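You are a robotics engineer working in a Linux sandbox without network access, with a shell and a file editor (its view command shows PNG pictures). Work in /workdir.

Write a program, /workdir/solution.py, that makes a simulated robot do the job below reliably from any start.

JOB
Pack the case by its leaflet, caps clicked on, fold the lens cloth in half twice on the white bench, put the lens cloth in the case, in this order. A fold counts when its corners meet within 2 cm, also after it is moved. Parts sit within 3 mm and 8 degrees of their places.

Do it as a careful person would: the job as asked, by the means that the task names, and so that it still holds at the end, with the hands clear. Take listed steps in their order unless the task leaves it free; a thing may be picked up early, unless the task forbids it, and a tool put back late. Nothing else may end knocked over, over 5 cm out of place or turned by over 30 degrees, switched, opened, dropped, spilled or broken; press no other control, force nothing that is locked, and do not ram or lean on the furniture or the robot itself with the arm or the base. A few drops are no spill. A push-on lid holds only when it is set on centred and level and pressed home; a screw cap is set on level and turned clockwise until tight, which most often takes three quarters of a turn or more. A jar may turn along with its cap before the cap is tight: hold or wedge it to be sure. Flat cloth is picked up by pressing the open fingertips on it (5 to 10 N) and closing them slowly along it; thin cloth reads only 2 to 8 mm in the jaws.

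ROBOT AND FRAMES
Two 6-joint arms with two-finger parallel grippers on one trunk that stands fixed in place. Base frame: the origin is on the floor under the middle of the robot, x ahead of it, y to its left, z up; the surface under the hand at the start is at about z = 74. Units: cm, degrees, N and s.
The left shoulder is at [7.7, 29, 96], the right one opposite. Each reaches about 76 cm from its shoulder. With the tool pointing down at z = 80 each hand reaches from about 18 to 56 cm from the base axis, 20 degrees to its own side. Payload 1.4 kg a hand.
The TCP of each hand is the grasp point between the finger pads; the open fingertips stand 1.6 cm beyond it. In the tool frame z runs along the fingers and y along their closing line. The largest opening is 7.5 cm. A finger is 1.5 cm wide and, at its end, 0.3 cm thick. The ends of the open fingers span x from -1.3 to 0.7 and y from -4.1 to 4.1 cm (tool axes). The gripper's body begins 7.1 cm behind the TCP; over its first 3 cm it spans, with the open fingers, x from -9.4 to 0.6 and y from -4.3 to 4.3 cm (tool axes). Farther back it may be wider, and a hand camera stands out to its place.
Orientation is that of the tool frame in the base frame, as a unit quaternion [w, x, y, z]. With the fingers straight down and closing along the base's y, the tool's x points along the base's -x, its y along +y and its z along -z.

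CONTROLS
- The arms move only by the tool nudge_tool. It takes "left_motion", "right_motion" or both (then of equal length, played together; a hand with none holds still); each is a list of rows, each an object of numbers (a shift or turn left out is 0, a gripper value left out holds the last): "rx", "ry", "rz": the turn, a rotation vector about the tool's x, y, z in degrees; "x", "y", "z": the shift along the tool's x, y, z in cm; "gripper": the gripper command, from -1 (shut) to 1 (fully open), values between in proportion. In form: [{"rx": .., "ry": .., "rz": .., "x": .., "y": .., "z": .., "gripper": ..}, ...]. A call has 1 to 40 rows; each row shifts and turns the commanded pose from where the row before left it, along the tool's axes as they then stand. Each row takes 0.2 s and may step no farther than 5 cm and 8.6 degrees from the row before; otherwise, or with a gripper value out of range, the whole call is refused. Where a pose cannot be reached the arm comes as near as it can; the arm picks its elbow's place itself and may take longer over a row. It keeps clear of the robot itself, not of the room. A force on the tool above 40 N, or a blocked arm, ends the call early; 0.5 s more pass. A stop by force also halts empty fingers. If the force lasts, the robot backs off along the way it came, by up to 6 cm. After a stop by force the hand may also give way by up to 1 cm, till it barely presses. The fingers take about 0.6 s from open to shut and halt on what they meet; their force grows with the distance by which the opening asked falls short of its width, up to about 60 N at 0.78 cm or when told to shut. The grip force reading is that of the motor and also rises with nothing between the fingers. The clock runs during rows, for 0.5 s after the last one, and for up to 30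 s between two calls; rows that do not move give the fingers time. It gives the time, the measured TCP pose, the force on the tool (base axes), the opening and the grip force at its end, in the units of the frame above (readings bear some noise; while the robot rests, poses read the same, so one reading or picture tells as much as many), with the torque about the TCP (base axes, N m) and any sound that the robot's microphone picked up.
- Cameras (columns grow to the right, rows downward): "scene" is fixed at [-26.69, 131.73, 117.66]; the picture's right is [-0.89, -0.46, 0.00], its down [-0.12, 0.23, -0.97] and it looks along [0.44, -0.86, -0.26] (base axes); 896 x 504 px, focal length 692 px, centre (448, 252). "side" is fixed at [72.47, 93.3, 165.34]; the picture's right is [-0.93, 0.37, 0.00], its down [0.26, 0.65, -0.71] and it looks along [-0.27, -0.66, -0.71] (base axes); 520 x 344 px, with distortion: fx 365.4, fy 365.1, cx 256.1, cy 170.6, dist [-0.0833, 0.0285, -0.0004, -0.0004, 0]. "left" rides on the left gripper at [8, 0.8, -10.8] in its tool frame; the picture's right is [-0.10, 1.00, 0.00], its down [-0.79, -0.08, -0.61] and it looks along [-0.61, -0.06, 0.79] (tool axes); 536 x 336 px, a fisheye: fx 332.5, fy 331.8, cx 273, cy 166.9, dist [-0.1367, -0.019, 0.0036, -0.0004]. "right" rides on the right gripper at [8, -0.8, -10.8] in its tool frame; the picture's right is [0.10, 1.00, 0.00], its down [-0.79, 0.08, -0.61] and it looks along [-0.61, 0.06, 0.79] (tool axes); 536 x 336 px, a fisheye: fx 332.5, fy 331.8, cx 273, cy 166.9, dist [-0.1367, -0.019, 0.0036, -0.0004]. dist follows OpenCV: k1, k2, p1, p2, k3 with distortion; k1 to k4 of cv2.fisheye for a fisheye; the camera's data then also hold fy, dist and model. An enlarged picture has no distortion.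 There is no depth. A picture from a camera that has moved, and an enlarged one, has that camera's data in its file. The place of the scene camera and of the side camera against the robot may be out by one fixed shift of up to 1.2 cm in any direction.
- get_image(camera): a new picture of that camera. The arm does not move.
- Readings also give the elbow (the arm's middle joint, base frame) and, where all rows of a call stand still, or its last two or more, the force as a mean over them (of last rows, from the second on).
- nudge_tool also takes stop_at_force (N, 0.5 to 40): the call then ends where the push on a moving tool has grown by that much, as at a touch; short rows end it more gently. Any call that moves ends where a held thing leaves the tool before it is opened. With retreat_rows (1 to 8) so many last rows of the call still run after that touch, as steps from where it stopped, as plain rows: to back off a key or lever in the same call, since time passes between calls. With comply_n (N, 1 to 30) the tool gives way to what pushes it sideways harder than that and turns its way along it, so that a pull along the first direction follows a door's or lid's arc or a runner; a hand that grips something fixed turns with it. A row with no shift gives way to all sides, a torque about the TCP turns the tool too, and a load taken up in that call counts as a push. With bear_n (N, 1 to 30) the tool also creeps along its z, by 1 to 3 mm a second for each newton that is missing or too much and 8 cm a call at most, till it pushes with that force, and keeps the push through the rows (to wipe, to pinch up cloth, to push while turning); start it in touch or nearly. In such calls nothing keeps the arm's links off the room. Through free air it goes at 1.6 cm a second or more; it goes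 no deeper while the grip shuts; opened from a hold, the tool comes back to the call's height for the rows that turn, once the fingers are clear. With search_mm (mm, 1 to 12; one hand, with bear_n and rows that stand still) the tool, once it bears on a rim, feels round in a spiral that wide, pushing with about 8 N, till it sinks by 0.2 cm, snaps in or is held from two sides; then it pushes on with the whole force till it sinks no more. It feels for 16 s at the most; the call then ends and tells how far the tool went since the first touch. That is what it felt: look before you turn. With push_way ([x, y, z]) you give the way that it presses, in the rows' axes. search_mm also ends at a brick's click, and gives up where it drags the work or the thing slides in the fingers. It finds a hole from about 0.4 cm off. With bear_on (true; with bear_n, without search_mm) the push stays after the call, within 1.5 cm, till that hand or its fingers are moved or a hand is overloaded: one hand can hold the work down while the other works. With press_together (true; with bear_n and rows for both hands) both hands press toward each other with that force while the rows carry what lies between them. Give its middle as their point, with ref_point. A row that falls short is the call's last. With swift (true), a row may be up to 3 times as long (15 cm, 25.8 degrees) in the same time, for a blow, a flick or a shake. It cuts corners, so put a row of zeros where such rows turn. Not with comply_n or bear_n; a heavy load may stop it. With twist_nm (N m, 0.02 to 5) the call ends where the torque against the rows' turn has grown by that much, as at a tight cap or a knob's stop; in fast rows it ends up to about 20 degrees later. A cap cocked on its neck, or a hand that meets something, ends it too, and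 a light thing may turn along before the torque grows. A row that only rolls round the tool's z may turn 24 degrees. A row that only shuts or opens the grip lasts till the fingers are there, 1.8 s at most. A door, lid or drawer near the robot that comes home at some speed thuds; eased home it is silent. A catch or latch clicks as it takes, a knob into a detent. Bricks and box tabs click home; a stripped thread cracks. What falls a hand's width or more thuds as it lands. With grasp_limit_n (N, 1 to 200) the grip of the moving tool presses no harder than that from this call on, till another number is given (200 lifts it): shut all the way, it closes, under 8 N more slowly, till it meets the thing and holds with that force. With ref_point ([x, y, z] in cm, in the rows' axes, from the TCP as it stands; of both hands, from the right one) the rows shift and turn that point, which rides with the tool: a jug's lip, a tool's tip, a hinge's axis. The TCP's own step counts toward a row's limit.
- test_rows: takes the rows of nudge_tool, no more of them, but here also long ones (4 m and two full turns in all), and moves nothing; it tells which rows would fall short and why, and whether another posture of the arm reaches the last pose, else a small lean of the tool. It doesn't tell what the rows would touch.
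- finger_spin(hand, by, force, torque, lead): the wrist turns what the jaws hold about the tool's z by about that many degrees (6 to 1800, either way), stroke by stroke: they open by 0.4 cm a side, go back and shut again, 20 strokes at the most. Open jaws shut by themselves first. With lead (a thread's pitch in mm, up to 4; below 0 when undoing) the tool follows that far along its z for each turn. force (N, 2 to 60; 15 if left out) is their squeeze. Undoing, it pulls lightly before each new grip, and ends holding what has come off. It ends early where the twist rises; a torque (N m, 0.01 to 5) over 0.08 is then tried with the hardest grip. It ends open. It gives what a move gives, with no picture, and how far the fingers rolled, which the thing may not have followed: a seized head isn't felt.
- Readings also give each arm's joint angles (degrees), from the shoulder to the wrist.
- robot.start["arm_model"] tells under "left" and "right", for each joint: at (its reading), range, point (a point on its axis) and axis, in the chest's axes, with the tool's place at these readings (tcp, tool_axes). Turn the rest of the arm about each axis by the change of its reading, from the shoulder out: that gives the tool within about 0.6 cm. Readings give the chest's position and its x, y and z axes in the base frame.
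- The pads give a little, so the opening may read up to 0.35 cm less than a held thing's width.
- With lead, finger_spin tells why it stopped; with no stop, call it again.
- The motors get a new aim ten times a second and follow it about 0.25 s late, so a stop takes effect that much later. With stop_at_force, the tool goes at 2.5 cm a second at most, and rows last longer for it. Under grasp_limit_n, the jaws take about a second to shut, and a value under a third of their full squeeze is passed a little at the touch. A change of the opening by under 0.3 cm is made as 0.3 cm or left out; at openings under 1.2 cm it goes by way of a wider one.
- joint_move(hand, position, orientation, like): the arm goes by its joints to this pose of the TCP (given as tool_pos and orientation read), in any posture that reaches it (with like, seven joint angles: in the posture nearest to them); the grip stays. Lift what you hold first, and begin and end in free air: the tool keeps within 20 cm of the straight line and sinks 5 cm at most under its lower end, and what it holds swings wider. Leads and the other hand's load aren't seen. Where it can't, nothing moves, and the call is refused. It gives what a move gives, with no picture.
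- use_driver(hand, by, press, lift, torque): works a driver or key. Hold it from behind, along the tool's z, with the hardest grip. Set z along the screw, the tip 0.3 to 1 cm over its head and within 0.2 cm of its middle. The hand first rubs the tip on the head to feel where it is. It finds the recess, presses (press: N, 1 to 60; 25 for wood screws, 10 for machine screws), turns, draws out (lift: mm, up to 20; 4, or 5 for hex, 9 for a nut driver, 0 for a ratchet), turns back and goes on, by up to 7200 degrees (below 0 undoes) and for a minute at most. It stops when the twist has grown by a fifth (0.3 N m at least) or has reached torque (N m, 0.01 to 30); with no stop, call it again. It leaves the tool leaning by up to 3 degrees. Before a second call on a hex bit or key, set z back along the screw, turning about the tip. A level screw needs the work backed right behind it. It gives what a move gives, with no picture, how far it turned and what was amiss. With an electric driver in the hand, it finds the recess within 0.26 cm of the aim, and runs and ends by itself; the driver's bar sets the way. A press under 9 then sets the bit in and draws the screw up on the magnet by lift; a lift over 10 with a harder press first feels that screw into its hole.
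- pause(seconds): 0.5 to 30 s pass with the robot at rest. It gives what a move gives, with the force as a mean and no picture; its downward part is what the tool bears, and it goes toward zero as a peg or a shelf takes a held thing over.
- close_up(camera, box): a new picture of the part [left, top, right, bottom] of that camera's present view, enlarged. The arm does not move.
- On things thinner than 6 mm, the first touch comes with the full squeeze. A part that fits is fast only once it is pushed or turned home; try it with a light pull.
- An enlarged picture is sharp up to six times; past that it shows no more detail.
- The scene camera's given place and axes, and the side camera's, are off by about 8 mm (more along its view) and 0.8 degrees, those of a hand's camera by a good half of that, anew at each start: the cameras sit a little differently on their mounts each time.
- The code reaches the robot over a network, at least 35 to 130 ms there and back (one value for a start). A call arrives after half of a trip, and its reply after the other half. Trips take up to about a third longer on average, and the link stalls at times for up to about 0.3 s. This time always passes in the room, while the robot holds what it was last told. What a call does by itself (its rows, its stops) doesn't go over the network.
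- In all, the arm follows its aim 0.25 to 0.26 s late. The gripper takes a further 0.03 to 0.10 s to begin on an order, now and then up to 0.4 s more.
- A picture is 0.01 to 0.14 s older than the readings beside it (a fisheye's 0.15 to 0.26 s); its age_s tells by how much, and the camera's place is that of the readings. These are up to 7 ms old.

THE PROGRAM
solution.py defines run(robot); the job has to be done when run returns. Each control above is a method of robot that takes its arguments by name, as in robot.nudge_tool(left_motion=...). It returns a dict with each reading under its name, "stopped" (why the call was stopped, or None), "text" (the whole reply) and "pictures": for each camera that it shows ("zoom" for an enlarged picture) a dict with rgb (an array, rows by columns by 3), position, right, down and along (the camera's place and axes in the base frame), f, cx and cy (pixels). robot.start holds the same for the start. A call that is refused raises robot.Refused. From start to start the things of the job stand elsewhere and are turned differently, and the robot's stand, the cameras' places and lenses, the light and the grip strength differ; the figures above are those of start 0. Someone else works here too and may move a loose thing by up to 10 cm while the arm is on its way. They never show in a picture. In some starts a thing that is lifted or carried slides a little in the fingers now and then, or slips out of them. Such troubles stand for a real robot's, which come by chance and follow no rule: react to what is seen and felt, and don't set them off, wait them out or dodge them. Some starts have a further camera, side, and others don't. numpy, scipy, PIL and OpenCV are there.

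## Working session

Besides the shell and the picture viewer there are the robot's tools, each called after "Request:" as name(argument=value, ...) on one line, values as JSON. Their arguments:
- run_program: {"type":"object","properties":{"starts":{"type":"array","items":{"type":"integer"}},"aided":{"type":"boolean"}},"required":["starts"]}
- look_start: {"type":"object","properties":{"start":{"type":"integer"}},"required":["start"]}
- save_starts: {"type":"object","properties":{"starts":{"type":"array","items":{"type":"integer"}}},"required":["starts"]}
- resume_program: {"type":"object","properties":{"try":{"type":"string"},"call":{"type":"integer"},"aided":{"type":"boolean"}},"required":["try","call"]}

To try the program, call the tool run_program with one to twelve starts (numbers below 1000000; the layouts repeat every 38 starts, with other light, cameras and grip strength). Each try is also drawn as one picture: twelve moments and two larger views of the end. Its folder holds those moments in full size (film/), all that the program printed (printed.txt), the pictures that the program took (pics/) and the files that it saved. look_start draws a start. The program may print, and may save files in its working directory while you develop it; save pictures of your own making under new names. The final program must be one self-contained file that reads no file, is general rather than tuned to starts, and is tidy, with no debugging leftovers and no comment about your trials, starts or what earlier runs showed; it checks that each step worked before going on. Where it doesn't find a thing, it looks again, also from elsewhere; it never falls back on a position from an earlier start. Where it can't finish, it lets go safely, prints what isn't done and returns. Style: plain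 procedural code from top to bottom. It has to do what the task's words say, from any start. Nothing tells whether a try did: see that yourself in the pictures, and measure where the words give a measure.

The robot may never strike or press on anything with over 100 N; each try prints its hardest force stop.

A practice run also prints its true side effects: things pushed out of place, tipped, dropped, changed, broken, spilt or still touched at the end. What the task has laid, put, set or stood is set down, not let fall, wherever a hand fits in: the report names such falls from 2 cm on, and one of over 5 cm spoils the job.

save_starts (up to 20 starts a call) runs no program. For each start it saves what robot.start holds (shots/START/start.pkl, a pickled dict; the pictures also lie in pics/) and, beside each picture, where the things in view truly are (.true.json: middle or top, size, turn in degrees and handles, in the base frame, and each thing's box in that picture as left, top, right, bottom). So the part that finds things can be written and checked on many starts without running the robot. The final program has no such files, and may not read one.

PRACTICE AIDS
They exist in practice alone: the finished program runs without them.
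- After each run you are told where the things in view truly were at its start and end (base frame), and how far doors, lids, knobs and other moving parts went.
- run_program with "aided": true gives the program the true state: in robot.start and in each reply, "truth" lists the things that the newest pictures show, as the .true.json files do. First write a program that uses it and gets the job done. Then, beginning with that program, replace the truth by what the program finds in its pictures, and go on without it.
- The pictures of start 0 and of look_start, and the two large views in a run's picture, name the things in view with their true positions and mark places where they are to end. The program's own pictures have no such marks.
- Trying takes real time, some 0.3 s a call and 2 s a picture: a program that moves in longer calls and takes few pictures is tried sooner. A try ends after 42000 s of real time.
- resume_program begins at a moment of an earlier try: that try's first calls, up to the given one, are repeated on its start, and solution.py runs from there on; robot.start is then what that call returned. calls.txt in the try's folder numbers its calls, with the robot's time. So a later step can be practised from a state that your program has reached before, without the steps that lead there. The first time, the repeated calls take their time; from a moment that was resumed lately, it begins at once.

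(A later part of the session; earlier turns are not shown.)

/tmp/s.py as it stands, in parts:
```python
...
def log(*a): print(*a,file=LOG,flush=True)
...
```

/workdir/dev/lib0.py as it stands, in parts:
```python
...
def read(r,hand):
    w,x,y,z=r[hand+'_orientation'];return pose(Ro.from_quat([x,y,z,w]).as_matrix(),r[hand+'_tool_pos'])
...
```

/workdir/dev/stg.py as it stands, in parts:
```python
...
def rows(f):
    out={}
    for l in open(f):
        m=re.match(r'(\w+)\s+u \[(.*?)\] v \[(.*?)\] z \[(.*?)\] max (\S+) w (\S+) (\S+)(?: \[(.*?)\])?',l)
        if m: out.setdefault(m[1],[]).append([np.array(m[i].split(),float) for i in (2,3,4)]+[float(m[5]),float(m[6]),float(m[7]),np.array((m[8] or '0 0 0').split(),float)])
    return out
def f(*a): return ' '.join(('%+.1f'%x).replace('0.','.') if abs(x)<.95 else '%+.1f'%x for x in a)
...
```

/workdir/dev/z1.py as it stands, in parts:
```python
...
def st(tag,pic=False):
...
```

```bash
cd /workdir/dev; cat > sf.py <<'EOF'
from stg import *
np.set_printoptions(precision=2,suppress=True,linewidth=170)
def P(x): u,v,z=x[:3];return np.array([(u[1]+u[2]-u[0]-u[3])/2,(v[1]+v[2]-v[0]-v[3])/2])
X=[]
for r in sys.argv[1:]:
    for d in sorted(glob.glob('/workdir/runs/%s_*'%r)):
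        try: R=rows(d+'/log.txt');la,sh,ld,st,re_=R['landed2'][-1],R['shut2'][-1],R['laid2'][-1],R['stroked2'][-1],R['rel2'][-1]
        except Exception: continue
        if re_[3]>2.6: continue
        ins=float(re.findall(r'aim far .* (\S+)\n',open(d+'/log.txt').read())[-1])
        a=la[6][:2]-[min(la[0][1:3]),max(la[1][1:3])];a2=sh[6][:2]-[min(la[0][1:3]),max(la[1][1:3])];b=ld[6][:2]-[max(ld[0][[0,3]]),max(ld[1][[0,3]])]
        X.append(np.r_[a,a2,ins,b,ld[1][0]-ld[1][3],la[1][1]-la[1][2],P(st),P(re_),st[0][1]-st[0][0],re_[0][1]-re_[0][0],re_[0][3]-st[0][3],st[3],re_[3]]);print(d[-13:],f(*X[-1]))
X=np.array(X);print('au av a2u a2v ins bu bv g n Pst Pst Prel Prel 1-0st 1-0rel slide maxst maxrel');print(X.mean(0));print(X.std(0));print(np.corrcoef(X.T)[[11,12]])
EOF
python3 sf.py 118 119 120 121
```

```text
118_start4258 +.6 -2.2 +2.8 -2.4 +2.9 -2.8 -3.0 +.8 +.4 +.9 -.1 +1.0 -.4 +1.0 +1.0 +2.0 +1.8 +2.0
118_start4266 +.3 -1.7 +3.0 -1.6 +2.8 -3.4 -2.3 +1.0 -.2 +.2 +.3 +.2 +.2 +.4 +.4 +.6 +1.6 +1.6
118_start4269 +.8 -2.0 +3.4 -2.0 +2.6 -2.7 -2.4 -.3 -.2 +.9 -.0 +1.3 -.1 +1.1 +1.1 +.3 +2.0 +1.9
118_start4271 +.3 -2.1 +2.8 -2.2 +2.7 -3.3 -2.5 +.6 -.0 +.1 +.1 +.2 -.1 +.4 +.4 +1.4 +1.3 +1.3
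118_start4273 -.0 -2.3 +2.2 -2.4 +2.8 -3.3 -3.3 +.8 -.1 +.7 -.3 +.8 -.4 +1.0 +.9 +1.9 +1.9 +2.0
118_start4275 +.1 -1.9 +2.5 -2.4 +3.2 -4.1 -2.5 +.9 -.4 -.3 +.1 -.1 +.0 +.1 +.1 +1.1 +1.7 +1.6
118_start4276 -.1 -2.4 +2.1 -2.5 +2.6 -3.6 -2.9 +.9 -.2 +.2 -.0 +.3 -.1 +.6 +.6 +1.0 +1.5 +1.5
118_start4280 +.0 -3.0 +2.5 -3.0 +2.9 -3.4 -3.8 +.4 -.2 +.4 -.5 +.6 -.6 +.6 +.6 +1.0 +1.6 +1.6
118_start4285 +.4 -2.0 +2.8 -2.2 +2.8 -3.9 -2.4 +1.9 +.2 +.5 +.0 +.5 -.1 +1.3 +1.2 +1.2 +1.9 +2.0
119_start4312 -.0 -1.8 +2.7 -1.7 +2.8 -3.7 -1.8 +.2 -.4 -.0 +.3 +.2 +.2 +.3 +.3 +.6 +1.5 +1.3
119_start4315 +.0 -1.9 +2.0 -2.1 +2.8 -4.3 -2.5 +1.0 +.0 -1.1 +1.4 -.6 +1.5 -.6 -.3 +2.6 +2.8 +2.5
119_start4320 +.0 -2.4 +2.5 -2.6 +2.7 -3.4 -2.7 +.6 -.1 +.2 +.1 +.3 -.1 +.4 +.3 +1.7 +1.4 +1.5
119_start4321 -.1 -2.9 +2.3 -2.9 +2.8 -4.0 -3.2 +.3 -.6 -.5 -.5 -.4 -.5 -.1 -.4 +1.5 +1.4 +1.2
119_start4324 +.5 -2.1 +2.9 -2.5 +2.9 -3.6 -2.1 +.7 -.5 -.5 +1.0 -.1 +0.9 -.2 -.2 +2.5 +2.1 +2.0
119_start4325 +1.0 -2.2 +3.4 -2.7 +3.3 -3.0 -2.9 +.4 -.3 +.3 +.4 +.6 +.3 +1.1 +1.0 +.6 +1.8 +1.7
119_start4326 +.1 -1.6 +2.3 -1.8 +2.8 -3.8 -1.7 +.1 -.2 +.6 +.2 +.9 -.0 +.8 +.9 +.8 +1.6 +1.6
119_start4327 +.7 -2.3 +3.2 -2.6 +3.0 -3.3 -2.8 +.2 -.2 +.7 -.7 +.7 -.8 +.8 +.6 +1.9 +1.6 +1.6
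120_start4336 -.4 -2.4 +1.8 -2.6 +2.9 -4.0 -2.9 +.5 -.3 +.7 -.8 +.7 -.8 +.4 +.4 +.7 +1.7 +1.8
120_start4339 +.5 -1.7 +3.0 -1.8 +2.8 -4.1 -1.4 +1.1 -.2 +.2 +1.1 +.5 +1.1 +.5 +.6 +1.5 +2.4 +2.3
120_start4341 +.9 -2.0 +3.1 -2.4 +3.0 -3.1 -3.0 +.5 +.0 -.5 +.6 -.3 +.5 -.1 -.1 +.8 +2.0 +1.7
120_start4343 +1.3 -1.0 +3.5 -1.4 +3.2 -2.4 -1.6 +.2 -.2 -1.2 -.3 -.8 -.3 -.8 -.8 +2.6 +2.1 +1.5
120_start4348 +.4 -2.0 +2.3 -2.1 +2.8 -3.9 -2.1 +.7 -.1 -.2 +.2 -.1 +.2 +.5 +.5 +2.1 +2.1 +1.9
120_start4354 +.6 -1.0 +3.4 -1.3 +3.1 -3.4 -1.0 +.6 -.1 +.1 +.6 +.5 +.4 +.3 +.4 +.8 +1.6 +1.7
120_start4358 +.4 -2.8 +2.6 -3.0 +2.9 -3.1 -3.2 +.7 +.0 +.2 -.1 +.3 -.0 +.4 +.3 +1.2 +1.4 +1.4
120_start4360 +.5 -2.0 +2.8 -2.2 +2.8 -3.6 -2.4 +.8 -.1 -.2 +.5 -.2 +.6 +.1 +.0 +.0 +1.7 +1.7
120_start4362 -.0 -2.2 +2.3 -2.4 +3.1 -3.8 -2.5 +.3 -.2 +.5 +.3 +.6 +.3 +.6 +.6 +1.3 +1.6 +1.6
120_start4363 +.8 -2.0 +3.1 -2.2 +3.0 -3.1 -2.3 -.2 -.4 -.5 +.9 +.1 +.8 -.2 +.0 +.4 +2.0 +1.6
120_start4365 +.6 -2.3 +3.0 -2.6 +2.9 -3.3 -2.5 +.4 -.1 -.6 +.0 -.6 -.1 -.4 -.5 +1.7 +1.8 +1.7
120_start4366 +.1 -1.9 +2.8 -2.0 +2.9 -3.9 -2.6 +1.1 -.7 -.7 +.7 -.3 +.6 +.5 +.4 +2.2 +2.7 +2.1
121_start4374 +.7 -2.5 +5.4 -2.7 +3.1 -3.6 -2.8 +.4 +.1 +1.3 -.4 +1.5 -.5 +1.2 +1.3 +.1 +2.0 +2.1
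121_start4377 +.5 -2.0 +3.4 -2.3 +3.2 -3.4 -2.3 +.4 -.3 +.1 -.6 +.2 -.7 +.0 +.0 +.7 +1.6 +1.7
121_start4379 +.4 -2.2 +3.1 -2.4 +2.8 -3.3 -2.4 +.9 +.2 -.2 +.7 -.1 +.8 +.1 +.1 +.7 +1.7 +1.8
121_start4381 +.4 -1.9 +2.9 -2.5 +3.2 -3.7 -2.4 +.3 -.2 -.1 +.2 +.2 +.1 +.0 +.0 +.5 +1.1 +1.0
121_start4386 +.1 -2.4 +2.3 -2.6 +2.9 -3.8 -2.7 +.7 +.1 -.3 +.4 -.3 +.3 -.1 -.1 +1.1 +1.6 +1.6
121_start4392 +.7 -1.2 +3.0 -1.7 +3.3 -3.4 -1.7 +1.0 -.2 +.1 +.9 +.3 +.8 +.4 +.4 +1.7 +2.0 +2.1
121_start4396 +.1 -2.4 +2.9 -2.6 +2.9 -3.3 -3.0 +.3 -.0 +.4 -.5 +.5 -.6 +.4 +.4 +.4 +1.6 +1.6
121_start4398 +.4 -2.4 +3.5 -2.9 +3.1 -3.3 -3.0 +.8 -.0 +.1 -.1 +.2 -.2 +.4 +.5 +1.1 +1.7 +1.6
121_start4400 +.3 -2.0 +3.1 -2.3 +2.9 -3.5 -2.2 +.2 -.5 -.3 +.4 -.0 +.3 +.0 +.1 +1.4 +1.5 +1.4
121_start4401 +1.1 -2.1 +4.1 -2.5 +3.2 -2.9 -3.0 +.3 -.5 -1.0 -.0 -1.0 -.0 -1.2 -1.1 +.0 +1.8 +1.7
121_start4403 +.9 -3.2 +3.4 -3.5 +3.2 -2.9 -3.6 +.1 -.3 -.0 +.2 +.3 +.1 +.4 +.5 +.0 +1.4 +1.4
121_start4407 +.1 -1.8 +2.8 -2.3 +3.1 -4.0 -2.2 +.9 -.2 +.0 +.5 +.1 +.5 +.2 +.2 +1.7 +1.6 +1.6
au av a2u a2v ins bu bv g n Pst Pst Prel Prel 1-0st 1-0rel slide maxst maxrel
[ 0.39 -2.1   2.9  -2.34  2.94 -3.47 -2.53  0.57 -0.18  0.02  0.16  0.21  0.09  0.31  0.31  1.16  1.76  1.7 ]
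[0.37 0.45 0.62 0.44 0.18 0.42 0.57 0.4  0.22 0.55 0.5  0.51 0.52 0.52 0.51 0.71 0.34 0.29]
[[-0.14 -0.15  0.13 -0.07 -0.13  0.05 -0.09 -0.11  0.32  0.97 -0.32  1.   -0.39  0.88  0.9  -0.29 -0.2   0.12]
 [ 0.1   0.39 -0.11  0.35 -0.02 -0.28  0.45  0.3  -0.09 -0.47  0.99 -0.39  1.   -0.3  -0.22  0.2   0.49  0.38]]
```

```bash
cd /workdir; ls; ls dev | head -150; wc -l dev/p?.py solution.py
```

```text
__pycache__
dev
pics
runs
shots
solution.py
start0
summ.txt
v
b.sh
b2.py
bak1
bak2
bay.py
bc.py
bc2.py
c0.py
cal.pkl
cl.py
cn.py
cr.py
cx.py
dbg.py
dp.py
dup.py
e.py
e1.py
e2.py
e3.py
e4.py
e5.py
ed.py
f1.py
f1s.py
f2.py
f3.py
f4.py
feas.py
feas2.py
fin.py
final_v1.py
fl.py
fl2.py
fs.py
g1.py
g2.py
gp.py
hg.py
hh.py
hi.py
k1.py
la.py
last.py
last.sh
lay.py
laymont.py
lb.py
lf.py
lg.py
lib0.py
log.txt
lv.py
ly.py
ly2.py
ly3.py
mc.py
mk.sh
mock.py
mont.py
mv.py
mv2.py
nip.py
off.py
old1
p1.py
p2.py
p3.py
p3_v13.py
p4.py
p5.py
p6.py
p7.py
p7_v4.py
p7_v5.py
p7_v6.py
p8.py
p8_old.py
p8_sfold.py
p8_v10.py
p8_v11.py
p8_v12.py
p8_v13.py
p8_v14.py
p8_v15.py
p8_v16.py
p8_v17.py
p8_v18.py
p8_v19.py
p8_v2.py
p8_v20.py
p8_v21.py
p8_v3.py
p8_v4.py
p8_v5.py
p8_v6.py
p8_v7.py
p8_v8.py
p8_v9.py
p9.py
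pa.py
pf.py
pg.py
ph.py
pk.py
pk0.pkl
pk1.pkl
pk2.py
pl.py
pn.py
ps.py
pv.py
pw.py
queue.txt
r1.py
r2.py
rg.py
rim.py
rr.py
rt.py
rx.py
sa.py
sb.py
sc.py
sc2.py
sd.py
se.py
sf.py
sg.py
sh.py
sight.pkl
sight2.pkl
sp.py
sq
stg.py
stops.py
summ.py
sv.py
sw.py
sw2.py
t1.py
t10.py
t11.py
t12.py
t13.py
t14.py
t15.py
t16.py
t17.py
t18.py
   207 dev/p1.py
   256 dev/p2.py
   300 dev/p3.py
   313 dev/p4.py
    87 dev/p5.py
   359 dev/p6.py
   117 dev/p7.py
   574 dev/p8.py
    66 dev/p9.py
    17 dev/pa.py
    13 dev/pf.py
    16 dev/pg.py
    13 dev/ph.py
    10 dev/pk.py
    10 dev/pl.py
     6 dev/pn.py
    13 dev/ps.py
    17 dev/pv.py
    17 dev/pw.py
  2478 solution.py
  4889 total
```

```bash
cd /workdir/dev; cat p8.py
```

```text
# ---------------------------------------------------------------- handling the cloth

TIP = shift(.7, 0, 1.6)     # the corner of the fingertips that meets the bench
LEANS = np.array([(turn, pitch, roll) for turn in range(-36, 37, 12) for pitch in (-15, -5, 5, 15, 25, 35, 40, 45)
                  for roll in range(-45, 61, 15)], float)
UPRIGHT = LEANS[(LEANS[:, 2] == 0) & (LEANS[:, 1] > 0)]
# First fold: how far from the cloth's side and past its middle each hand pinches, and its roll in laying down.
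INSET, PAST, ROLL = {'left': .65, 'right': 1.2}, {'left': .45, 'right': -.13}, {'left': 15, 'right': 45}
SKEW = -2                   # degrees by which these pinches are turned, against the shear between the halves
GIRTH = np.array([8, 8, 8, 8, 6, 5, 4.5, 4.5, 4.5, 4.5])    # radii of an arm, from the shoulder to the hand
LOOSE, SQUARE, STRICT = (25, 50, 45), (16, 50, 45), (10, 30, 12)       # leeways of a lean
EMPTY = .03                 # shut fingers that read less than this hold nothing
SNUG = .36                  # the opening that holds a doubled hem without crushing it
NO_WAY = 50                 # the cost of what cannot be done
# Ways of the fingertips: distance to the side on which the cloth comes to lie, and height.
HOVER = np.array([(0, 0), (0, 7)])
LAY = np.array([(20, 14.5), (19, 12.2), (14, 10.3), (9, 7), (5, 3.5), (0, 1.2)])
SWING = .8                  # degrees by which the line of the hands turns for each cm of laying down
PULLS = (13, 17, 21)        # how far the strip may be drawn in as its near end is lifted
HEM = np.array([3, .33])    # how far a scooped corner comes to lie beyond the fingertips, ahead and to the left
EDGE = {'left': 2.9, 'right': 1.1}      # how far from the strip's sides the hands scoop


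def leaning(points, yaw, leans):
    """Tool poses with the fingertips at the points, for each lean (turn, pitch and roll) from the yaw."""
    turn, pitch, roll = np.reshape(leans, (-1, 3)).T
    R = Rotation.from_euler('ZXY', np.c_[yaw + turn, roll, 180 - pitch], degrees=True).as_matrix()
    poses = np.tile(np.eye(4), np.shape(points)[:-1] + (len(R), 1, 1))
    poses[..., :3, :3], poses[..., :3, 3] = R, np.asarray(points)[..., None, :] - R @ TIP[:3, 3]
    return poses


def way_points(places, line, way):
    """The points of a way that ends at each of the places, coming from the left of the line."""
    xy = np.reshape(places, (-1, 1, 2)) + way[:, :1] * direction(line + 90)
    return np.dstack([xy, np.broadcast_to(BENCH + way[:, 1], xy.shape[:2])])


def lean_costs(hand, points, yaw, leans, liked=(0, 15, 0), fence=(0, np.inf), leeway=LOOSE):
    """What each lean costs at each point; much if out of reach, in the way of things, or beyond the fence.

    The fence keeps the hands apart. It is given by its bearing and its distance from the fingertips.
    """
    hull = few_hand_points(5) - TIP[:3, 3]
    cloud = hull[hull[:, 2] < -3] @ leaning(np.zeros(3), yaw, leans)[:, :3, :3].transpose(0, 2, 1)
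    room = joint_room(hand, leaning(points, yaw, leans))
    free = (room > -8) & ((cloud[..., :2] @ direction(fence[0])).max(1) < fence[1])
    index = np.nonzero(free)
    cloud = points[index[:-1]][:, None] + cloud[index[-1]]
    free[index] = (on_map(W['floor'], cloud) < cloud[..., 2] - 1).all(1)
    return (3 * np.exp(-np.maximum(room, -8) / 3) + NO_WAY * (room < 0) + 9 * NO_WAY * ~free
            + (((leans - liked) / leeway) ** 2).sum(1))


def line_ends(middles, line, span):
    """Place, yaw and fence of each hand on a line: far apart both face along it, close together they face each other."""
    left, right = (middles + s * span / 2 * direction(line) for s in (1, -1))
    if span > 20:
        return {'right': (right, line, (line, 7.5)), 'left': (left, line, (line + 180, span - 9))}
    return {'right': (right, line, (line, 3.5)), 'left': (left, line + 180, (line + 180, 2.4))}


def skeleton(hand, poses):
    """Middles of balls, with the radii in GIRTH, that fill the arm at each of the poses."""
    q = np.radians(joints_for(hand, poses))
    out = np.c_[direction(-SIDE[hand] * np.degrees(q[:, 0])), np.zeros(len(q))]
    angles = np.c_[q[:, 1], q[:, 1] + q[:, 2] - np.pi / 2, q[:, 1] + q[:, 2]][:, [0, 0, 0, 1, 2, 2, 2, 2], None]
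    links = np.array([8.8, 8.8, 8.8, 6, 6.1, 6.1, 6.1, 6.1])[:, None] * (np.sin(angles) * out[:, None] + np.cos(angles) * [0, 0, 1])
    arm = [6, 30 * SIDE[hand], 96] + 2 * out[:, None] + np.cumsum(links, 1)
    return np.hstack([arm, placed_points(poses, np.array([(-4.4, 0, -16.6), (-4.4, 0, -11)]))])


def lean_pair(point, line, span, liked, leeway=LOOSE):
    """The cost and the poses of the best leans for both hands around a point, with the arms clear of each other."""
    costs, poses, balls = [], [], []
    for hand, (place, yaw, fence) in line_ends(point[:2], line, span).items():
        cost = lean_costs(hand, np.r_[place, point[2]][None], yaw, LEANS, liked[hand], fence, leeway)[0]
        good = cost.argsort()[:60]
        costs.append(cost[good])
        poses.append(leaning(np.r_[place, point[2]], yaw, LEANS[good]))
        balls.append(skeleton(hand, poses[-1]))
    gaps = (norm(balls[0][:, None, :, None] - balls[1][:, None]) - GIRTH[:, None] - GIRTH).min((2, 3))
    cost = costs[0][:, None] + costs[1] + np.exp(np.minimum(4 - gaps, 6))
    i, j = np.unravel_index(cost.argmin(), cost.shape)
    note(('gap', gaps[i, j]))
    return cost[i, j], {'right': poses[0][i], 'left': poses[1][j]}


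def both_cost(middles, line, span, way):
    """For each middle the cost of having both hands upright on the line, at the heights of the way."""
    return sum(lean_costs(hand, way_points(places, line, way), yaw, UPRIGHT, fence=fence, leeway=SQUARE).mean(1).min(-1)
               for hand, (places, yaw, fence) in line_ends(middles, line, span).items())


def lay_cost(end, line, span):
    """The cost of drawing the hanging cloth down till the fingertips are around the end."""
    liked, way = {hand: (0, 20, ROLL[hand]) for hand in SIDE}, LAY[[0, 3, -1]]
    return np.mean([lean_pair(point, line + SWING * aside, span, liked, LOOSE if aside else STRICT)[0]
                    for point, aside in zip(way_points(end, line, way)[0], way[:, 0])])


def flip_costs(middles, line, width, length, pull):
    """For each middle of a strip, the cost of laying its near end on its far end."""
    ahead, span = direction(line - 90), width - sum(EDGE.values())
    starts = middles - (length / 2 - 3) * ahead
    room = (middles - pull * ahead)[:, 0] - abs(ahead[1]) * width / 2 - W['front']
    return (both_cost(starts - ahead, line, span, HOVER) + both_cost(starts - (pull - 8) * ahead, line, span, np.array([(0, 13)]))
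            + both_cost(starts + (length - 1 - pull) * ahead, line, span, HOVER) + room / 15 + NO_WAY * (room < 2) + (pull - 13) / 2)


def free_places(line, width, length, step=2.0):
    """Middles at which such a rectangle lies on the bench, clear of all things."""
    middles = grid_points(np.arange(W['front'] + 6, 62, step), np.arange(-40, 40, step))[:, :2]
    ground = spots((middles[:, None], line, width, length), *grid_points(*[np.linspace(-1, 1, 15)] * 2).T[:2])
    return middles[((on_map(W['floor'], ground) == BENCH) & (ground[..., 0] > W['front'])).all(1)]


def cheapest(options, what):
    """The rest of the option whose first entry, its cost, is the lowest."""
    best = min(options, key=lambda option: option[0], default=[np.inf])
    note(('cost', what, round(best[0], 1)))
    if best[0] > NO_WAY / 3:
        raise Trouble('there is no way to ' + what)
    return best[1:]


def fingertips(hand):
    return (tool_now(hand) @ TIP)[:3, 3]


def gather(hands, widths, steps=np.zeros(3)):
    """Closes the fingers through the widths while each hand's command is shifted by the steps.

    A fold that slips between the fingers stops the robot; then the rest is sent anew.
    """
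    steps = np.broadcast_to(steps, (len(widths), 3))
    angles = {hand: np.array([joints_for(hand, shift(*step) @ W['command'][hand]) for step in steps]) for hand in hands}
    rows = np.arange(len(widths))
    for _ in range(4):
        if send({hand: q[rows] for hand, q in angles.items()}, widths[rows]):
            break
        done = abs(widths - max(map(opening, hands))).argmin()
        rows = np.r_[done, done:len(widths)]


def bear_down(hand, force):
    for _ in range(3):
        height = fingertips(hand)[2]
        if press(hand, TIP, force) and height - fingertips(hand)[2] < .6:
            break


def land(hand, down, width, force):
    """Presses the open fingertips on the cloth at the pose."""
    glide(hand, shift(z=.8) @ down, 1.5, width)
    settle(hand, shift(z=.8) @ down, within=(.15, .15, .4, .7, .7, 3))
    glide(hand, shift(z=-.2) @ down, .4)
    bear_down(hand, force)


def pucker(hands, width, sweep=(0, 0)):
    """Nearly closes the fingers along the cloth on which they press, then eases the press, or cloth would jam under them.

    With a sweep the hands move that way meanwhile, so that the finger on that side stays where it is.
    """
    W['squeeze'].update(dict.fromkeys(hands, 200))
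    widths = np.arange(width, 1.25, -.35 if any(sweep) else -.2)
    gather(hands, widths, np.c_[np.outer((width - widths) / 2 + 1.3, sweep), (widths - width) / 20])
    for hand in hands:
        press(hand, TIP, 1.5)


def pinch(hands, width):
    """Pinches up the cloth on which the fingers press; gives the hands that have not got it."""
    pucker(hands, width)
    gather(hands, np.zeros(2))
    for hand in hands:
        press(hand, TIP, 0)
    return [hand for hand in hands if opening(hand) < EMPTY]


def scoop(downs, inward, width, tilt):
    """Gathers all layers at an edge of the cloth: one finger sweeps in over the bench while the other stays on the cloth.

    The hands lean onto the sweeping finger by the tilt.
    """
    for hand, down in downs.items():
        tip = (down @ TIP)[:3, 3]
        land(hand, pose(rot(tilt * np.r_[inward[1], -inward[0], 0]), tip) @ shift(*-tip) @ down, width, 6)
    note('landed2')
    pucker(downs, width, inward)
    widths = np.array([1.02, .69, SNUG, SNUG])
    if not follow({hand: [shift(*k * inward, -.1) @ tool_now(hand) for k in (.3, .55, .75, .75)] for hand in downs}, widths):
        gather(downs, widths[2:])
    for hand in downs:
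        press(hand, TIP, 0)
        if opening(hand) > .65:         # a layer is caught under a fingertip
            note(('aim', 'jam', hand, opening(hand)))
            glide(hand, shift(z=.5) @ tool_now(hand), .2, opening(hand) + .35)
            gather([hand], np.full(3, SNUG))
            note(('aim', 'jam', hand, opening(hand)))


def glide_all(ends):
    follow(paths_to({hand: tool_now(hand) for hand in ends}, ends, 1))


def lift(hands, height):
    glide_all({hand: shift(z=height) @ tool_now(hand) for hand in hands})


def unpinch(hands, width, height=6):
    """Opens the fingers and lifts them off."""
    widths = np.minimum(np.arange(1.3, width + 1, .6), width)
    follow({hand: [tool_now(hand)] * len(widths) for hand in hands}, widths)
    lift(hands, height)


def slide(piece, goal, goal_line):
    """Draws the cloth over the bench under both fingertips, till its middle lies at the goal."""
    middle, line, width, length = piece
    steps = np.linspace(0, 1, 3 + int(max(norm(goal - middle), abs(goal_line - line) / 3) / 1.5))
    frames = np.array([pose(rot([0, 0, line - 90 + k * (goal_line - line)]), [*(middle + k * (goal - middle)), BENCH])
                       for k in steps])
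    options = []
    for x, y, _ in grid_points(np.array([-1, 0, 1]) * (length / 2 - 5), np.array([-1, 0, 1]) * (width / 2 - 5.5)):
        way = apply(frames[-1], [x, y, 0]) - apply(frames[0], [x, y, 0])
        lead = unit(way) @ (apply(frames[0], [x, y, 0]) - frames[0][:3, 3])
        for hand in SIDE:
            for yaw in range(-180, 180, 30):
                for pitch in (5, 20, 35):
                    poses = frames @ tool([x, y, 0], yaw, pitch) @ inv(TIP)
                    room, cloud = joint_room(hand, poses).min(), placed_points(poses, few_hand_points(6))
                    if room > 2 and (on_map(W['floor'], cloud) < cloud[..., 2] + 1).all():
                        options.append((-norm(way) - lead + pitch / 10 + 20 / room, hand, poses))
    hand, poses = cheapest(options, 'slide the cloth into reach')
    use(hand)
    travel(hand, shift(z=2) @ poses[0], 6)
    settle(hand, shift(z=.6) @ poses[0], within=(.5, .5, .4, .6, .6, 5))
    follow({hand: [poses[0]] * 8 + list(poses)}, bear_n=3)
    lag = (poses[-1] @ TIP)[:2, 3] - fingertips(hand)[:2]       # the soft wrist stays behind by about as much each time
    follow({hand: path_to(tool_now(hand), shift(*unit(lag) * min(norm(lag), 2)) @ poses[-1], least=8)}, bear_n=3)
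    note(('aim', 'slide', hand, piece, goal, goal_line, (poses[0] @ TIP)[:2, 3] - middle, lag, (poses[-1] @ TIP)[:2, 3] - fingertips(hand)[:2]))
    glide(hand, shift(z=4) @ tool_now(hand), 1.5)


def flat_costs(middles, line, width, length):
    """For each middle of the flat cloth, the cost of folding it there; it must not hang over the bench's edge."""
    room = middles[..., 0] - abs(direction(line)) @ [width, length] / 2 - W['front']
    return both_cost(middles, line, width - sum(INSET.values()), HOVER) + np.exp(-room / 1.2) / 2


def bring_near(piece, effort):
    """Slides the flat cloth to where both hands reach the ends of its midline, if that is worth the effort."""
    middle, line, width, length = piece
    options = [(flat_costs(*piece)[0] - effort, middle, line)]
    for goal_line in range(70, 111, 10):
        middles = free_places(goal_line, width - 1, length - 1, 1.5)
        gap = middles[:, 1] - abs(direction(goal_line)) @ [length, width] / 2 - W['scene']['case'][1, 3] - CASE_HALF[1]
        cost = flat_costs(middles, goal_line, width, length) + norm(middles - middle) / 40 + np.exp(-gap / 1.5)
        options += [(c + abs(goal_line - line) / 100, m, goal_line) for c, m in zip(cost, middles)]
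    goal, goal_line = cheapest(options, 'reach the cloth with both hands')
    note(('aim', 'near', piece, goal, goal_line, W['front']))
    if goal is not middle:
        slide(piece, goal, goal_line)
    return goal is not middle


# ---------------------------------------------------------------- folding

def pose_to_see(hand, down, places):
    """The pose nearest to a hover over down at which the hand's camera shows most of the ground around the places."""
    view, wrist = W['open view'][hand], shift(-4.4, 0, -24)
    around = np.vstack([grid_points([x - 1.6, x + 1.6], [y - 1.6, y + 1.6]) for x, y in places])
    options = []
    for tilt, height, _ in grid_points(np.arange(0, 36, 5), np.arange(7, 20)):
        T = shift(z=height) @ down @ wrist @ twist([0, 0, 0, 0, tilt, 0]) @ inv(wrist)
        cloud = apply(T, hand_points(4))
        if (T @ TIP)[2, 3] > BENCH + 5.5 and (cloud[:, 2] > on_map(W['floor'], cloud) + 1.5).all():
            hidden = ~usable(view, project(view, apply(view['tool'] @ inv(T), around)))
< truncated lines 281-298 >
...Moves the pose for a pinch at the hand's side of the flat cloth till it is midway between the two corners."""
    line, place, out = piece[1], (down @ TIP)[:2, 3], direction(piece[1]) * SIDE[hand]
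    corners, side, ahead = spots(piece, [1, -1], SIDE[hand]), spots(piece, 0, SIDE[hand]), direction(line - 90)
    view = view_from_above(hand, down, corners)
    seen = [see_corner(view, corner, bearing(corner - piece[0])) for corner in corners]
    edge = see_edge(view, side - 2.5 * ahead, 5 * ahead, -out)
    moves = [found - corner for found, corner in zip(seen, corners) if found is not None]
    note(('aim', hand, *seen, edge))
    if edge is None and not moves:
        raise Trouble('the cloth is not where it was')
    if len(moves) == 2 and abs((moves[0] - moves[1]) @ ahead) > 2:      # one of them does not lie flat
        moves = [min(moves, key=lambda move: abs(move @ ahead))]
    moved = np.mean(moves or [np.zeros(2)], 0)
    outward = (moved @ out if edge is None else -edge) - INSET[hand]
    return shift(*side - place + (moved @ ahead + PAST[hand]) * ahead + outward * out) @ down


def move_line(point, line, span, liked, leeway=LOOSE, width=None):
    """Brings the fingertips of both hands together onto a line around a point; with a width they open on the way."""
    for _ in range(3):
        left, right = fingertips('left'), fingertips('right')
        start, start_line, ways = (left + right) / 2, bearing(left - right), {hand: [tool_now(hand)] for hand in SIDE}
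        for k in np.linspace(0, 1, 2 + int(max(norm(point - start) / 6, abs(line - start_line) / 15)))[1:]:
            poses = lean_pair(start + k * (point - start), start_line + k * (line - start_line), span, liked, leeway)[1]
            for hand, way in paths_to({hand: way[-1] for hand, way in ways.items()}, poses, .4 if width else 1.5, 4).items():
                ways[hand] += way
        widths = width and np.minimum(opening('left') + .7 * np.arange(2, len(ways['left']) + 1), width)
        done = follow({hand: way[1:] for hand, way in ways.items()}, widths)
        if min(map(opening, SIDE)) < EMPTY:
            raise Trouble('the cloth slipped from the fingers')
        if done:
            return poses
    raise Trouble('the hands met something')


def plan_strip(piece):
    """Where the fingertips end the first fold, and on what line, so that both hands reach the strip for the second."""
    middle, line, width, length = piece
    span, options = width - sum(INSET.values()), []
    for margin in (1.7, .8):
        W['floor'] = floor_map(margin)
        for goal_line in range(-20, 31, 10):
            middles, left = free_places(goal_line, width + 2 * margin, length / 2 + 3, 1.5), direction(goal_line + 90)
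            ends = middles - (length / 4 - 2.3) * left
            cost = np.min([np.mean([flip_costs(middles + astray * left, goal_line + 90, length / 2, width, pull)
                                    for astray in (0, 1.5 * margin)], 0) for pull in PULLS], 0) + norm(middles - middle) / 100
            for i in (cost + both_cost(ends, goal_line, span, LAY[-1:]) / 10).argsort()[:12]:
                options.append(((cost[i] + lay_cost(ends[i], goal_line, span)) / 5 + abs(goal_line) / 500, ends[i], goal_line))
        if any(option[0] < 3 for option in options):
            break
    return cheapest(options, 'lay down the folded cloth')


def fold_first(piece):
    """Lifts the cloth by both ends of its midline, so that the halves hang together, and draws it down as a strip."""
    middle, line, width, length = piece
    goal, goal_line = plan_strip(piece)
    W['floor'] = floor_map(.8)
    leans, downs = {}, {}
    park('left')
    for hand, (place, yaw, fence) in line_ends(middle, line, width - sum(INSET.values())).items():
        leans[hand] = upright_lean(hand, place, yaw, fence)
        downs[hand] = aim_between(hand, leaning(np.r_[place, BENCH], yaw + SKEW, leans[hand])[0], piece)
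    note(('fold', goal, goal_line, *leans.values()))
    empty = list(downs)
    for gape in (4.2, 4.6, 5.2):
        for hand in empty:
            land(hand, downs[hand], gape, 8)
        pinch(empty, gape)
        lift(empty, 1.5)
        empty = [hand for hand in SIDE if opening(hand) < EMPTY]
        if not empty:
            break
        note(('aim', 'again', empty))
        lift(empty, 2)
    else:
        raise Trouble('the hands did not get the cloth')
    note('pinched')
    left, right = fingertips('left'), fingertips('right')
    span, rolled = norm(left - right) - .3, {hand: (0, leans[hand][1], ROLL[hand]) for hand in SIDE}
    lift(SIDE, 2)
    move_line((left + right) / 2 + [0, 0, 15.5], bearing(left - right), span, leans)
    for k, point in enumerate(way_points(goal, goal_line, LAY)[0]):
        move_line(point, goal_line + SWING * LAY[k, 0], span, *((leans,) if k < 1 else (rolled,) if k < 4 else (rolled, STRICT)))
    unpinch(SIDE, 3.5)
    note('rel')
    park_both()
    return goal + (length / 4 - 2.3) * direction(goal_line + 90), goal_line + 90, length / 2, width


def scoop_end(piece):
    """Scoops up both layers of the strip's near end. Gives the leans, and how far from the side the left hand holds."""
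    _, line, width, _ = piece
    axes = direction(line + np.array([-90, 0]))
    ends = line_ends(spots(piece, -1, 0) + [.85, (EDGE['right'] - EDGE['left']) / 2] @ axes, line, width - sum(EDGE.values()))
    leans, corners, empty = {hand: upright_lean(hand, *end) for hand, end in ends.items()}, {}, list(ends)
    note(('aim', 'leans', *leans.values()))
    park('left')
    for _ in range(4):
        downs = {}
        for hand in empty:
            corner, down = spots(piece, -1, SIDE[hand]), leaning(np.r_[ends[hand][0], BENCH], ends[hand][1], leans[hand])[0]
            seen = see_corner(view_from_above(hand, down, [corner]), corner, line + 90 - 45 * SIDE[hand])
            note(('aim', hand, corner, seen))
            corners[hand] = corner if seen is None else seen
            downs[hand] = shift(*corners[hand] - corner) @ down
        scoop(downs, axes[0], 5.9, 4)
        note('shut2')
        inset, holds = (corners['left'] - fingertips('left')[:2]) @ axes[1], {hand: tool_now(hand) for hand in SIDE}
        glide_all({hand: shift(*.7 * axes[0], 4) @ T for hand, T in holds.items()})
        left_behind = {hand: cloth_share(look(hand), fingertips(hand) - [*1.8 * axes[0], 2.5], .6) for hand in SIDE}
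        note(('aim', 'behind', *np.round(list(left_behind.values()), 2)))
        note('lifted2')
        empty = [hand for hand in SIDE if left_behind[hand] > .15]
        if not empty:
            return leans, inset
        glide_all({hand: shift(*-axes[0] * (hand in empty), .5) @ T for hand, T in holds.items()})
        unpinch(empty, 3)
    raise Trouble('the hands do not get both layers of the cloth')


def brush(hand, end, way):
    """Brushes the top layer of the cloth along the way, with fingertips that come down slantwise to the end pose."""
    for _ in range(2):
        glide(hand, shift(*-way, 3) @ end, 1.5, 1.2)
        settle(hand, shift(*-way, 1.3) @ end, within=(.3, .3, .25, 2, 2, 3))
        glide(hand, end, .4)
        glide(hand, shift(z=3) @ end, 1)


def smooth_hem(laid, axes):
    """Lets go of the rolled hem and unrolls it: the front finger opens over it while the other holds the cloth.

    At the loose corners the top layer is then brushed up to the next.
    """
    unpinch(laid, 2, 1.5)
    follow({hand: [shift(z=z) @ tool_now(hand) for z in (.7, 1.4, 2.3, 3.5)] for hand in laid}, 3.5)
    note('free2')
    skim, places = rot(-4 * np.r_[axes[1], 0]), {}
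    for hand, T in laid.items():
        place = places[hand] = np.r_[(T @ TIP)[:2, 3] - 3 * axes[0], BENCH]
        down = pose(skim @ tool(place, *heading(T))[:3, :3], place) @ inv(TIP)
        glide(hand, shift(z=5) @ down, 1.5, 1.2)
        land(hand, down, 1.2, 4)
    note('borne2')
    end = tool(np.r_[places['left'][:2] + .5 * axes[0], fingertips('left')[2]], *heading(laid['left'])) @ inv(TIP)
    widths = np.arange(1.6, 7.3, .4)
    gather(laid, widths, np.outer((widths - 1.2) / 2 + 1, skim[:, :2] @ axes[0]))
    lift(laid, 7)
    note('stroked2')
    brush('left', end, 5 * axes[0])
    lift(['left'], 4)


def fold_second(piece):
    """Lays the strip's near end on its far end and strokes it flat."""
    middle, line, width, length = piece
    axes = direction(line + np.array([-90, 0]))
    pull = cheapest([(flip_costs(middle[None], line, width, length, pull)[0] / 5, pull) for pull in PULLS], 'fold the strip')[0]
    leans, inset = scoop_end(piece)
    start, across = (fingertips('left') + fingertips('right'))[:2] / 2, (fingertips('left') - fingertips('right'))[:2]
    span, turn = norm(across) - .2, 0
    for along, z in (6.1 - pull, 13), (9.1 - pull, 10.5):
        move_line(np.r_[start + along * axes[0], BENCH + z], bearing(across), span, leans)
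    note('way2')
    far = spots(piece, 1, 1) + [-pull, 2.4] @ axes
    for along, aside, z in (-5, 1.5, 5), (-2.5, 1.5, 2.7), (0, .5, 1.8), (0, 0, .8):
        end = far + ([along, aside - inset] - HEM) @ axes - span / 2 * direction(line + turn)
        poses = move_line(np.r_[end, BENCH + z], line + turn, span, leans, STRICT)
        seen = see_corner(look('left'), far, line - 45) if aside else None
        note(('aim', 'far', far, seen, round(inset, 1)))
        far = far if seen is None else seen
        other = see_corner(look('right'), far - width * axes[1], line - 135, height=1.2) if aside and not along else None
        turn = turn if other is None else np.clip(bearing(far - other) - line, -6, 6)
    for hand, T in poses.items():
        settle(hand, T @ TIP, TIP, (.15, .15, .3, 4, 4, 8), 4)
    note('laid2')
    smooth_hem(poses, axes)
    note('rel2')
    park('right')
    W['active'] = 'left'
    return far - [length / 4, width / 2] @ axes, line, width, length / 2


# ---------------------------------------------------------------- bringing the folded cloth into the case

NIP = 1.8       # how far from the closed corner the fingertips pinch
GAPE = 4.8      # how wide they open for it
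TRAIL = 10.0    # how far behind the fingertips lies the point about which the dragged cloth turns
LANE = -21.0    # the x, in the case's frame, along which it passes the case


def drag_way(place, course, reach):
    """Points of the fingertips and courses that draw the cloth along the front of the case and slantwise into the bay.

    The cloth's middle is reach behind the fingertips.
    """
    case = W['scene']['case']
    slant = direction(45)
    pivot = apply(inv(case), np.r_[place - TRAIL * direction(course), BENCH])[:2]
    stations = [(LANE, min(pivot[1] - 8, CASE_HALF[1] + 12)), BAY_MIDDLE + LANE * slant / slant[0],
                BAY_MIDDLE - (TRAIL - reach + .8) * slant]
    stations = stations[2 if pivot[1] - pivot[0] < BAY_MIDDLE[1] + 4 else 1 if pivot[1] < CASE_HALF[1] + 14 else 0:]
    pivots, courses = [pivot], [course - bearing(case[:, 0])]
    for station in stations:
        turn = (bearing(station - pivots[-1]) - courses[-1] + 180) % 360 - 180
        swing, run = 1 + int(abs(turn) / 9), 1 + int(norm(station - pivots[-1]) / 2)
        pivots += [pivots[-1]] * swing + list(np.linspace(pivots[-1], station, run + 1)[1:])
        courses += list(courses[-1] + turn * np.minimum(np.arange(1, swing + run + 1) / swing, 1))
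    xy = np.array(pivots) + TRAIL * direction(np.array(courses))
    outside = (abs(xy) - CASE_HALF).max(1)
    heights = np.interp(outside, [4, 8], [CASE_RIM + 1.5, 1.6])
    return apply(case, np.c_[xy, heights]), np.array(courses) + bearing(case[:, 0])


def plan_drag(points, courses):
    """The hand, its pose for the pinch and its poses along as much of the way as is best done with one hold."""
    holds = []
    for hand in SIDE:
        for flip in (0, 180):
            along = np.array([lean_costs(hand, p[None], c + flip, LEANS, (0, 20, 0))[0] for p, c in zip(points, courses)])
            take = np.array([lean_costs(hand, way_points(p[:2], 0, HOVER), c + flip, UPRIGHT, (0, 20, 0))[0].mean(0)
                             for p, c in zip(points, courses)]) + (UPRIGHT[:, 0] / 12) ** 2 + 9 * (points[:, 2:] > BENCH + 2)
            holds.append((hand, flip, along, take))
    rest = np.zeros(len(points))
    for i in range(len(points) - 2, -1, -1):
        options = [(2 + take[i].min() + np.maximum.accumulate(along[i:].min(1))[1:] + rest[i + 1:], hand, flip, along, take)
                   for hand, flip, along, take in holds]
        cost, hand, flip, along, take = min(options, key=lambda option: option[0].min())
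        rest[i] = cost.min()
    cheapest([(rest[0] - 4,)], 'bring the cloth to the case')
    poses = [leaning(p, c + flip, LEANS[k])[0] for p, c, k in zip(points[:cost.argmin() + 2], courses, along.argmin(1))]
    return hand, leaning(np.r_[points[0, :2], BENCH], courses[0] + flip, UPRIGHT[take[0].argmin()])[0], poses


def drag(hand, down, poses):
    """Pinches the cloth at the pose down and draws it through the poses, as far as it stays in the fingers."""
    land(hand, down, GAPE, 5)
    if pinch([hand], GAPE):
        return
    note('nipped')
    way = sum((path_to(A, B, 1.5, 5) for A, B in zip([tool_now(hand)] + poses, poses)), [])
    for i in range(0, len(way), 12):
        if not follow({hand: way[i:i + 12]}) or opening(hand) < EMPTY:
            return
        note('dragged')
    glide(hand, shift(z=BENCH + 1.2 - fingertips(hand)[2]) @ tool_now(hand), .6)


def stow(piece, course):
    """Draws the folded cloth by its closed corner, which points along the course, till it is seen in the bay."""
    for _ in range(7):
        middle, line, width, length = piece
        reach = np.hypot(width, length) / 2 - NIP
        place = middle + reach * direction(course)
        points, courses = drag_way(place, course, reach)
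        hand, down, poses = plan_drag(points, courses)
        note(('drag', hand, place, course, heading(down), len(poses), len(points)))
        use(hand)
        travel(hand, shift(z=7) @ down, 6)
        corner = place + NIP * direction(course)
        seen = see_corner(look(hand), corner, course, 4, .7)
        drag(hand, down if seen is None else shift(*seen - corner) @ down, poses[1:])
        course = courses[norm(points[:, :2] - fingertips(hand)[:2]).argmin()]
        piece = fingertips(hand)[:2] - reach * direction(course), course + 45, width, length
        unpinch([hand], 4.5)
        note('left')
        piece = rectangle(see_cloth(hand, piece), course + 45)
        course = piece[1] - 45
        note(('aim', 'bay', apply(inv(W['scene']['case']), [*piece[0], BENCH])[:2] - BAY_MIDDLE, piece[1:]))
        if max(piece[2:]) > 1.5 * max(width, length):
            raise Trouble('the cloth has come unfolded')
        if (abs(apply(inv(W['scene']['case']), [*piece[0], BENCH])[:2] - BAY_MIDDLE) < 3).all():
            return
    raise Trouble('the cloth does not get into the bay')
```

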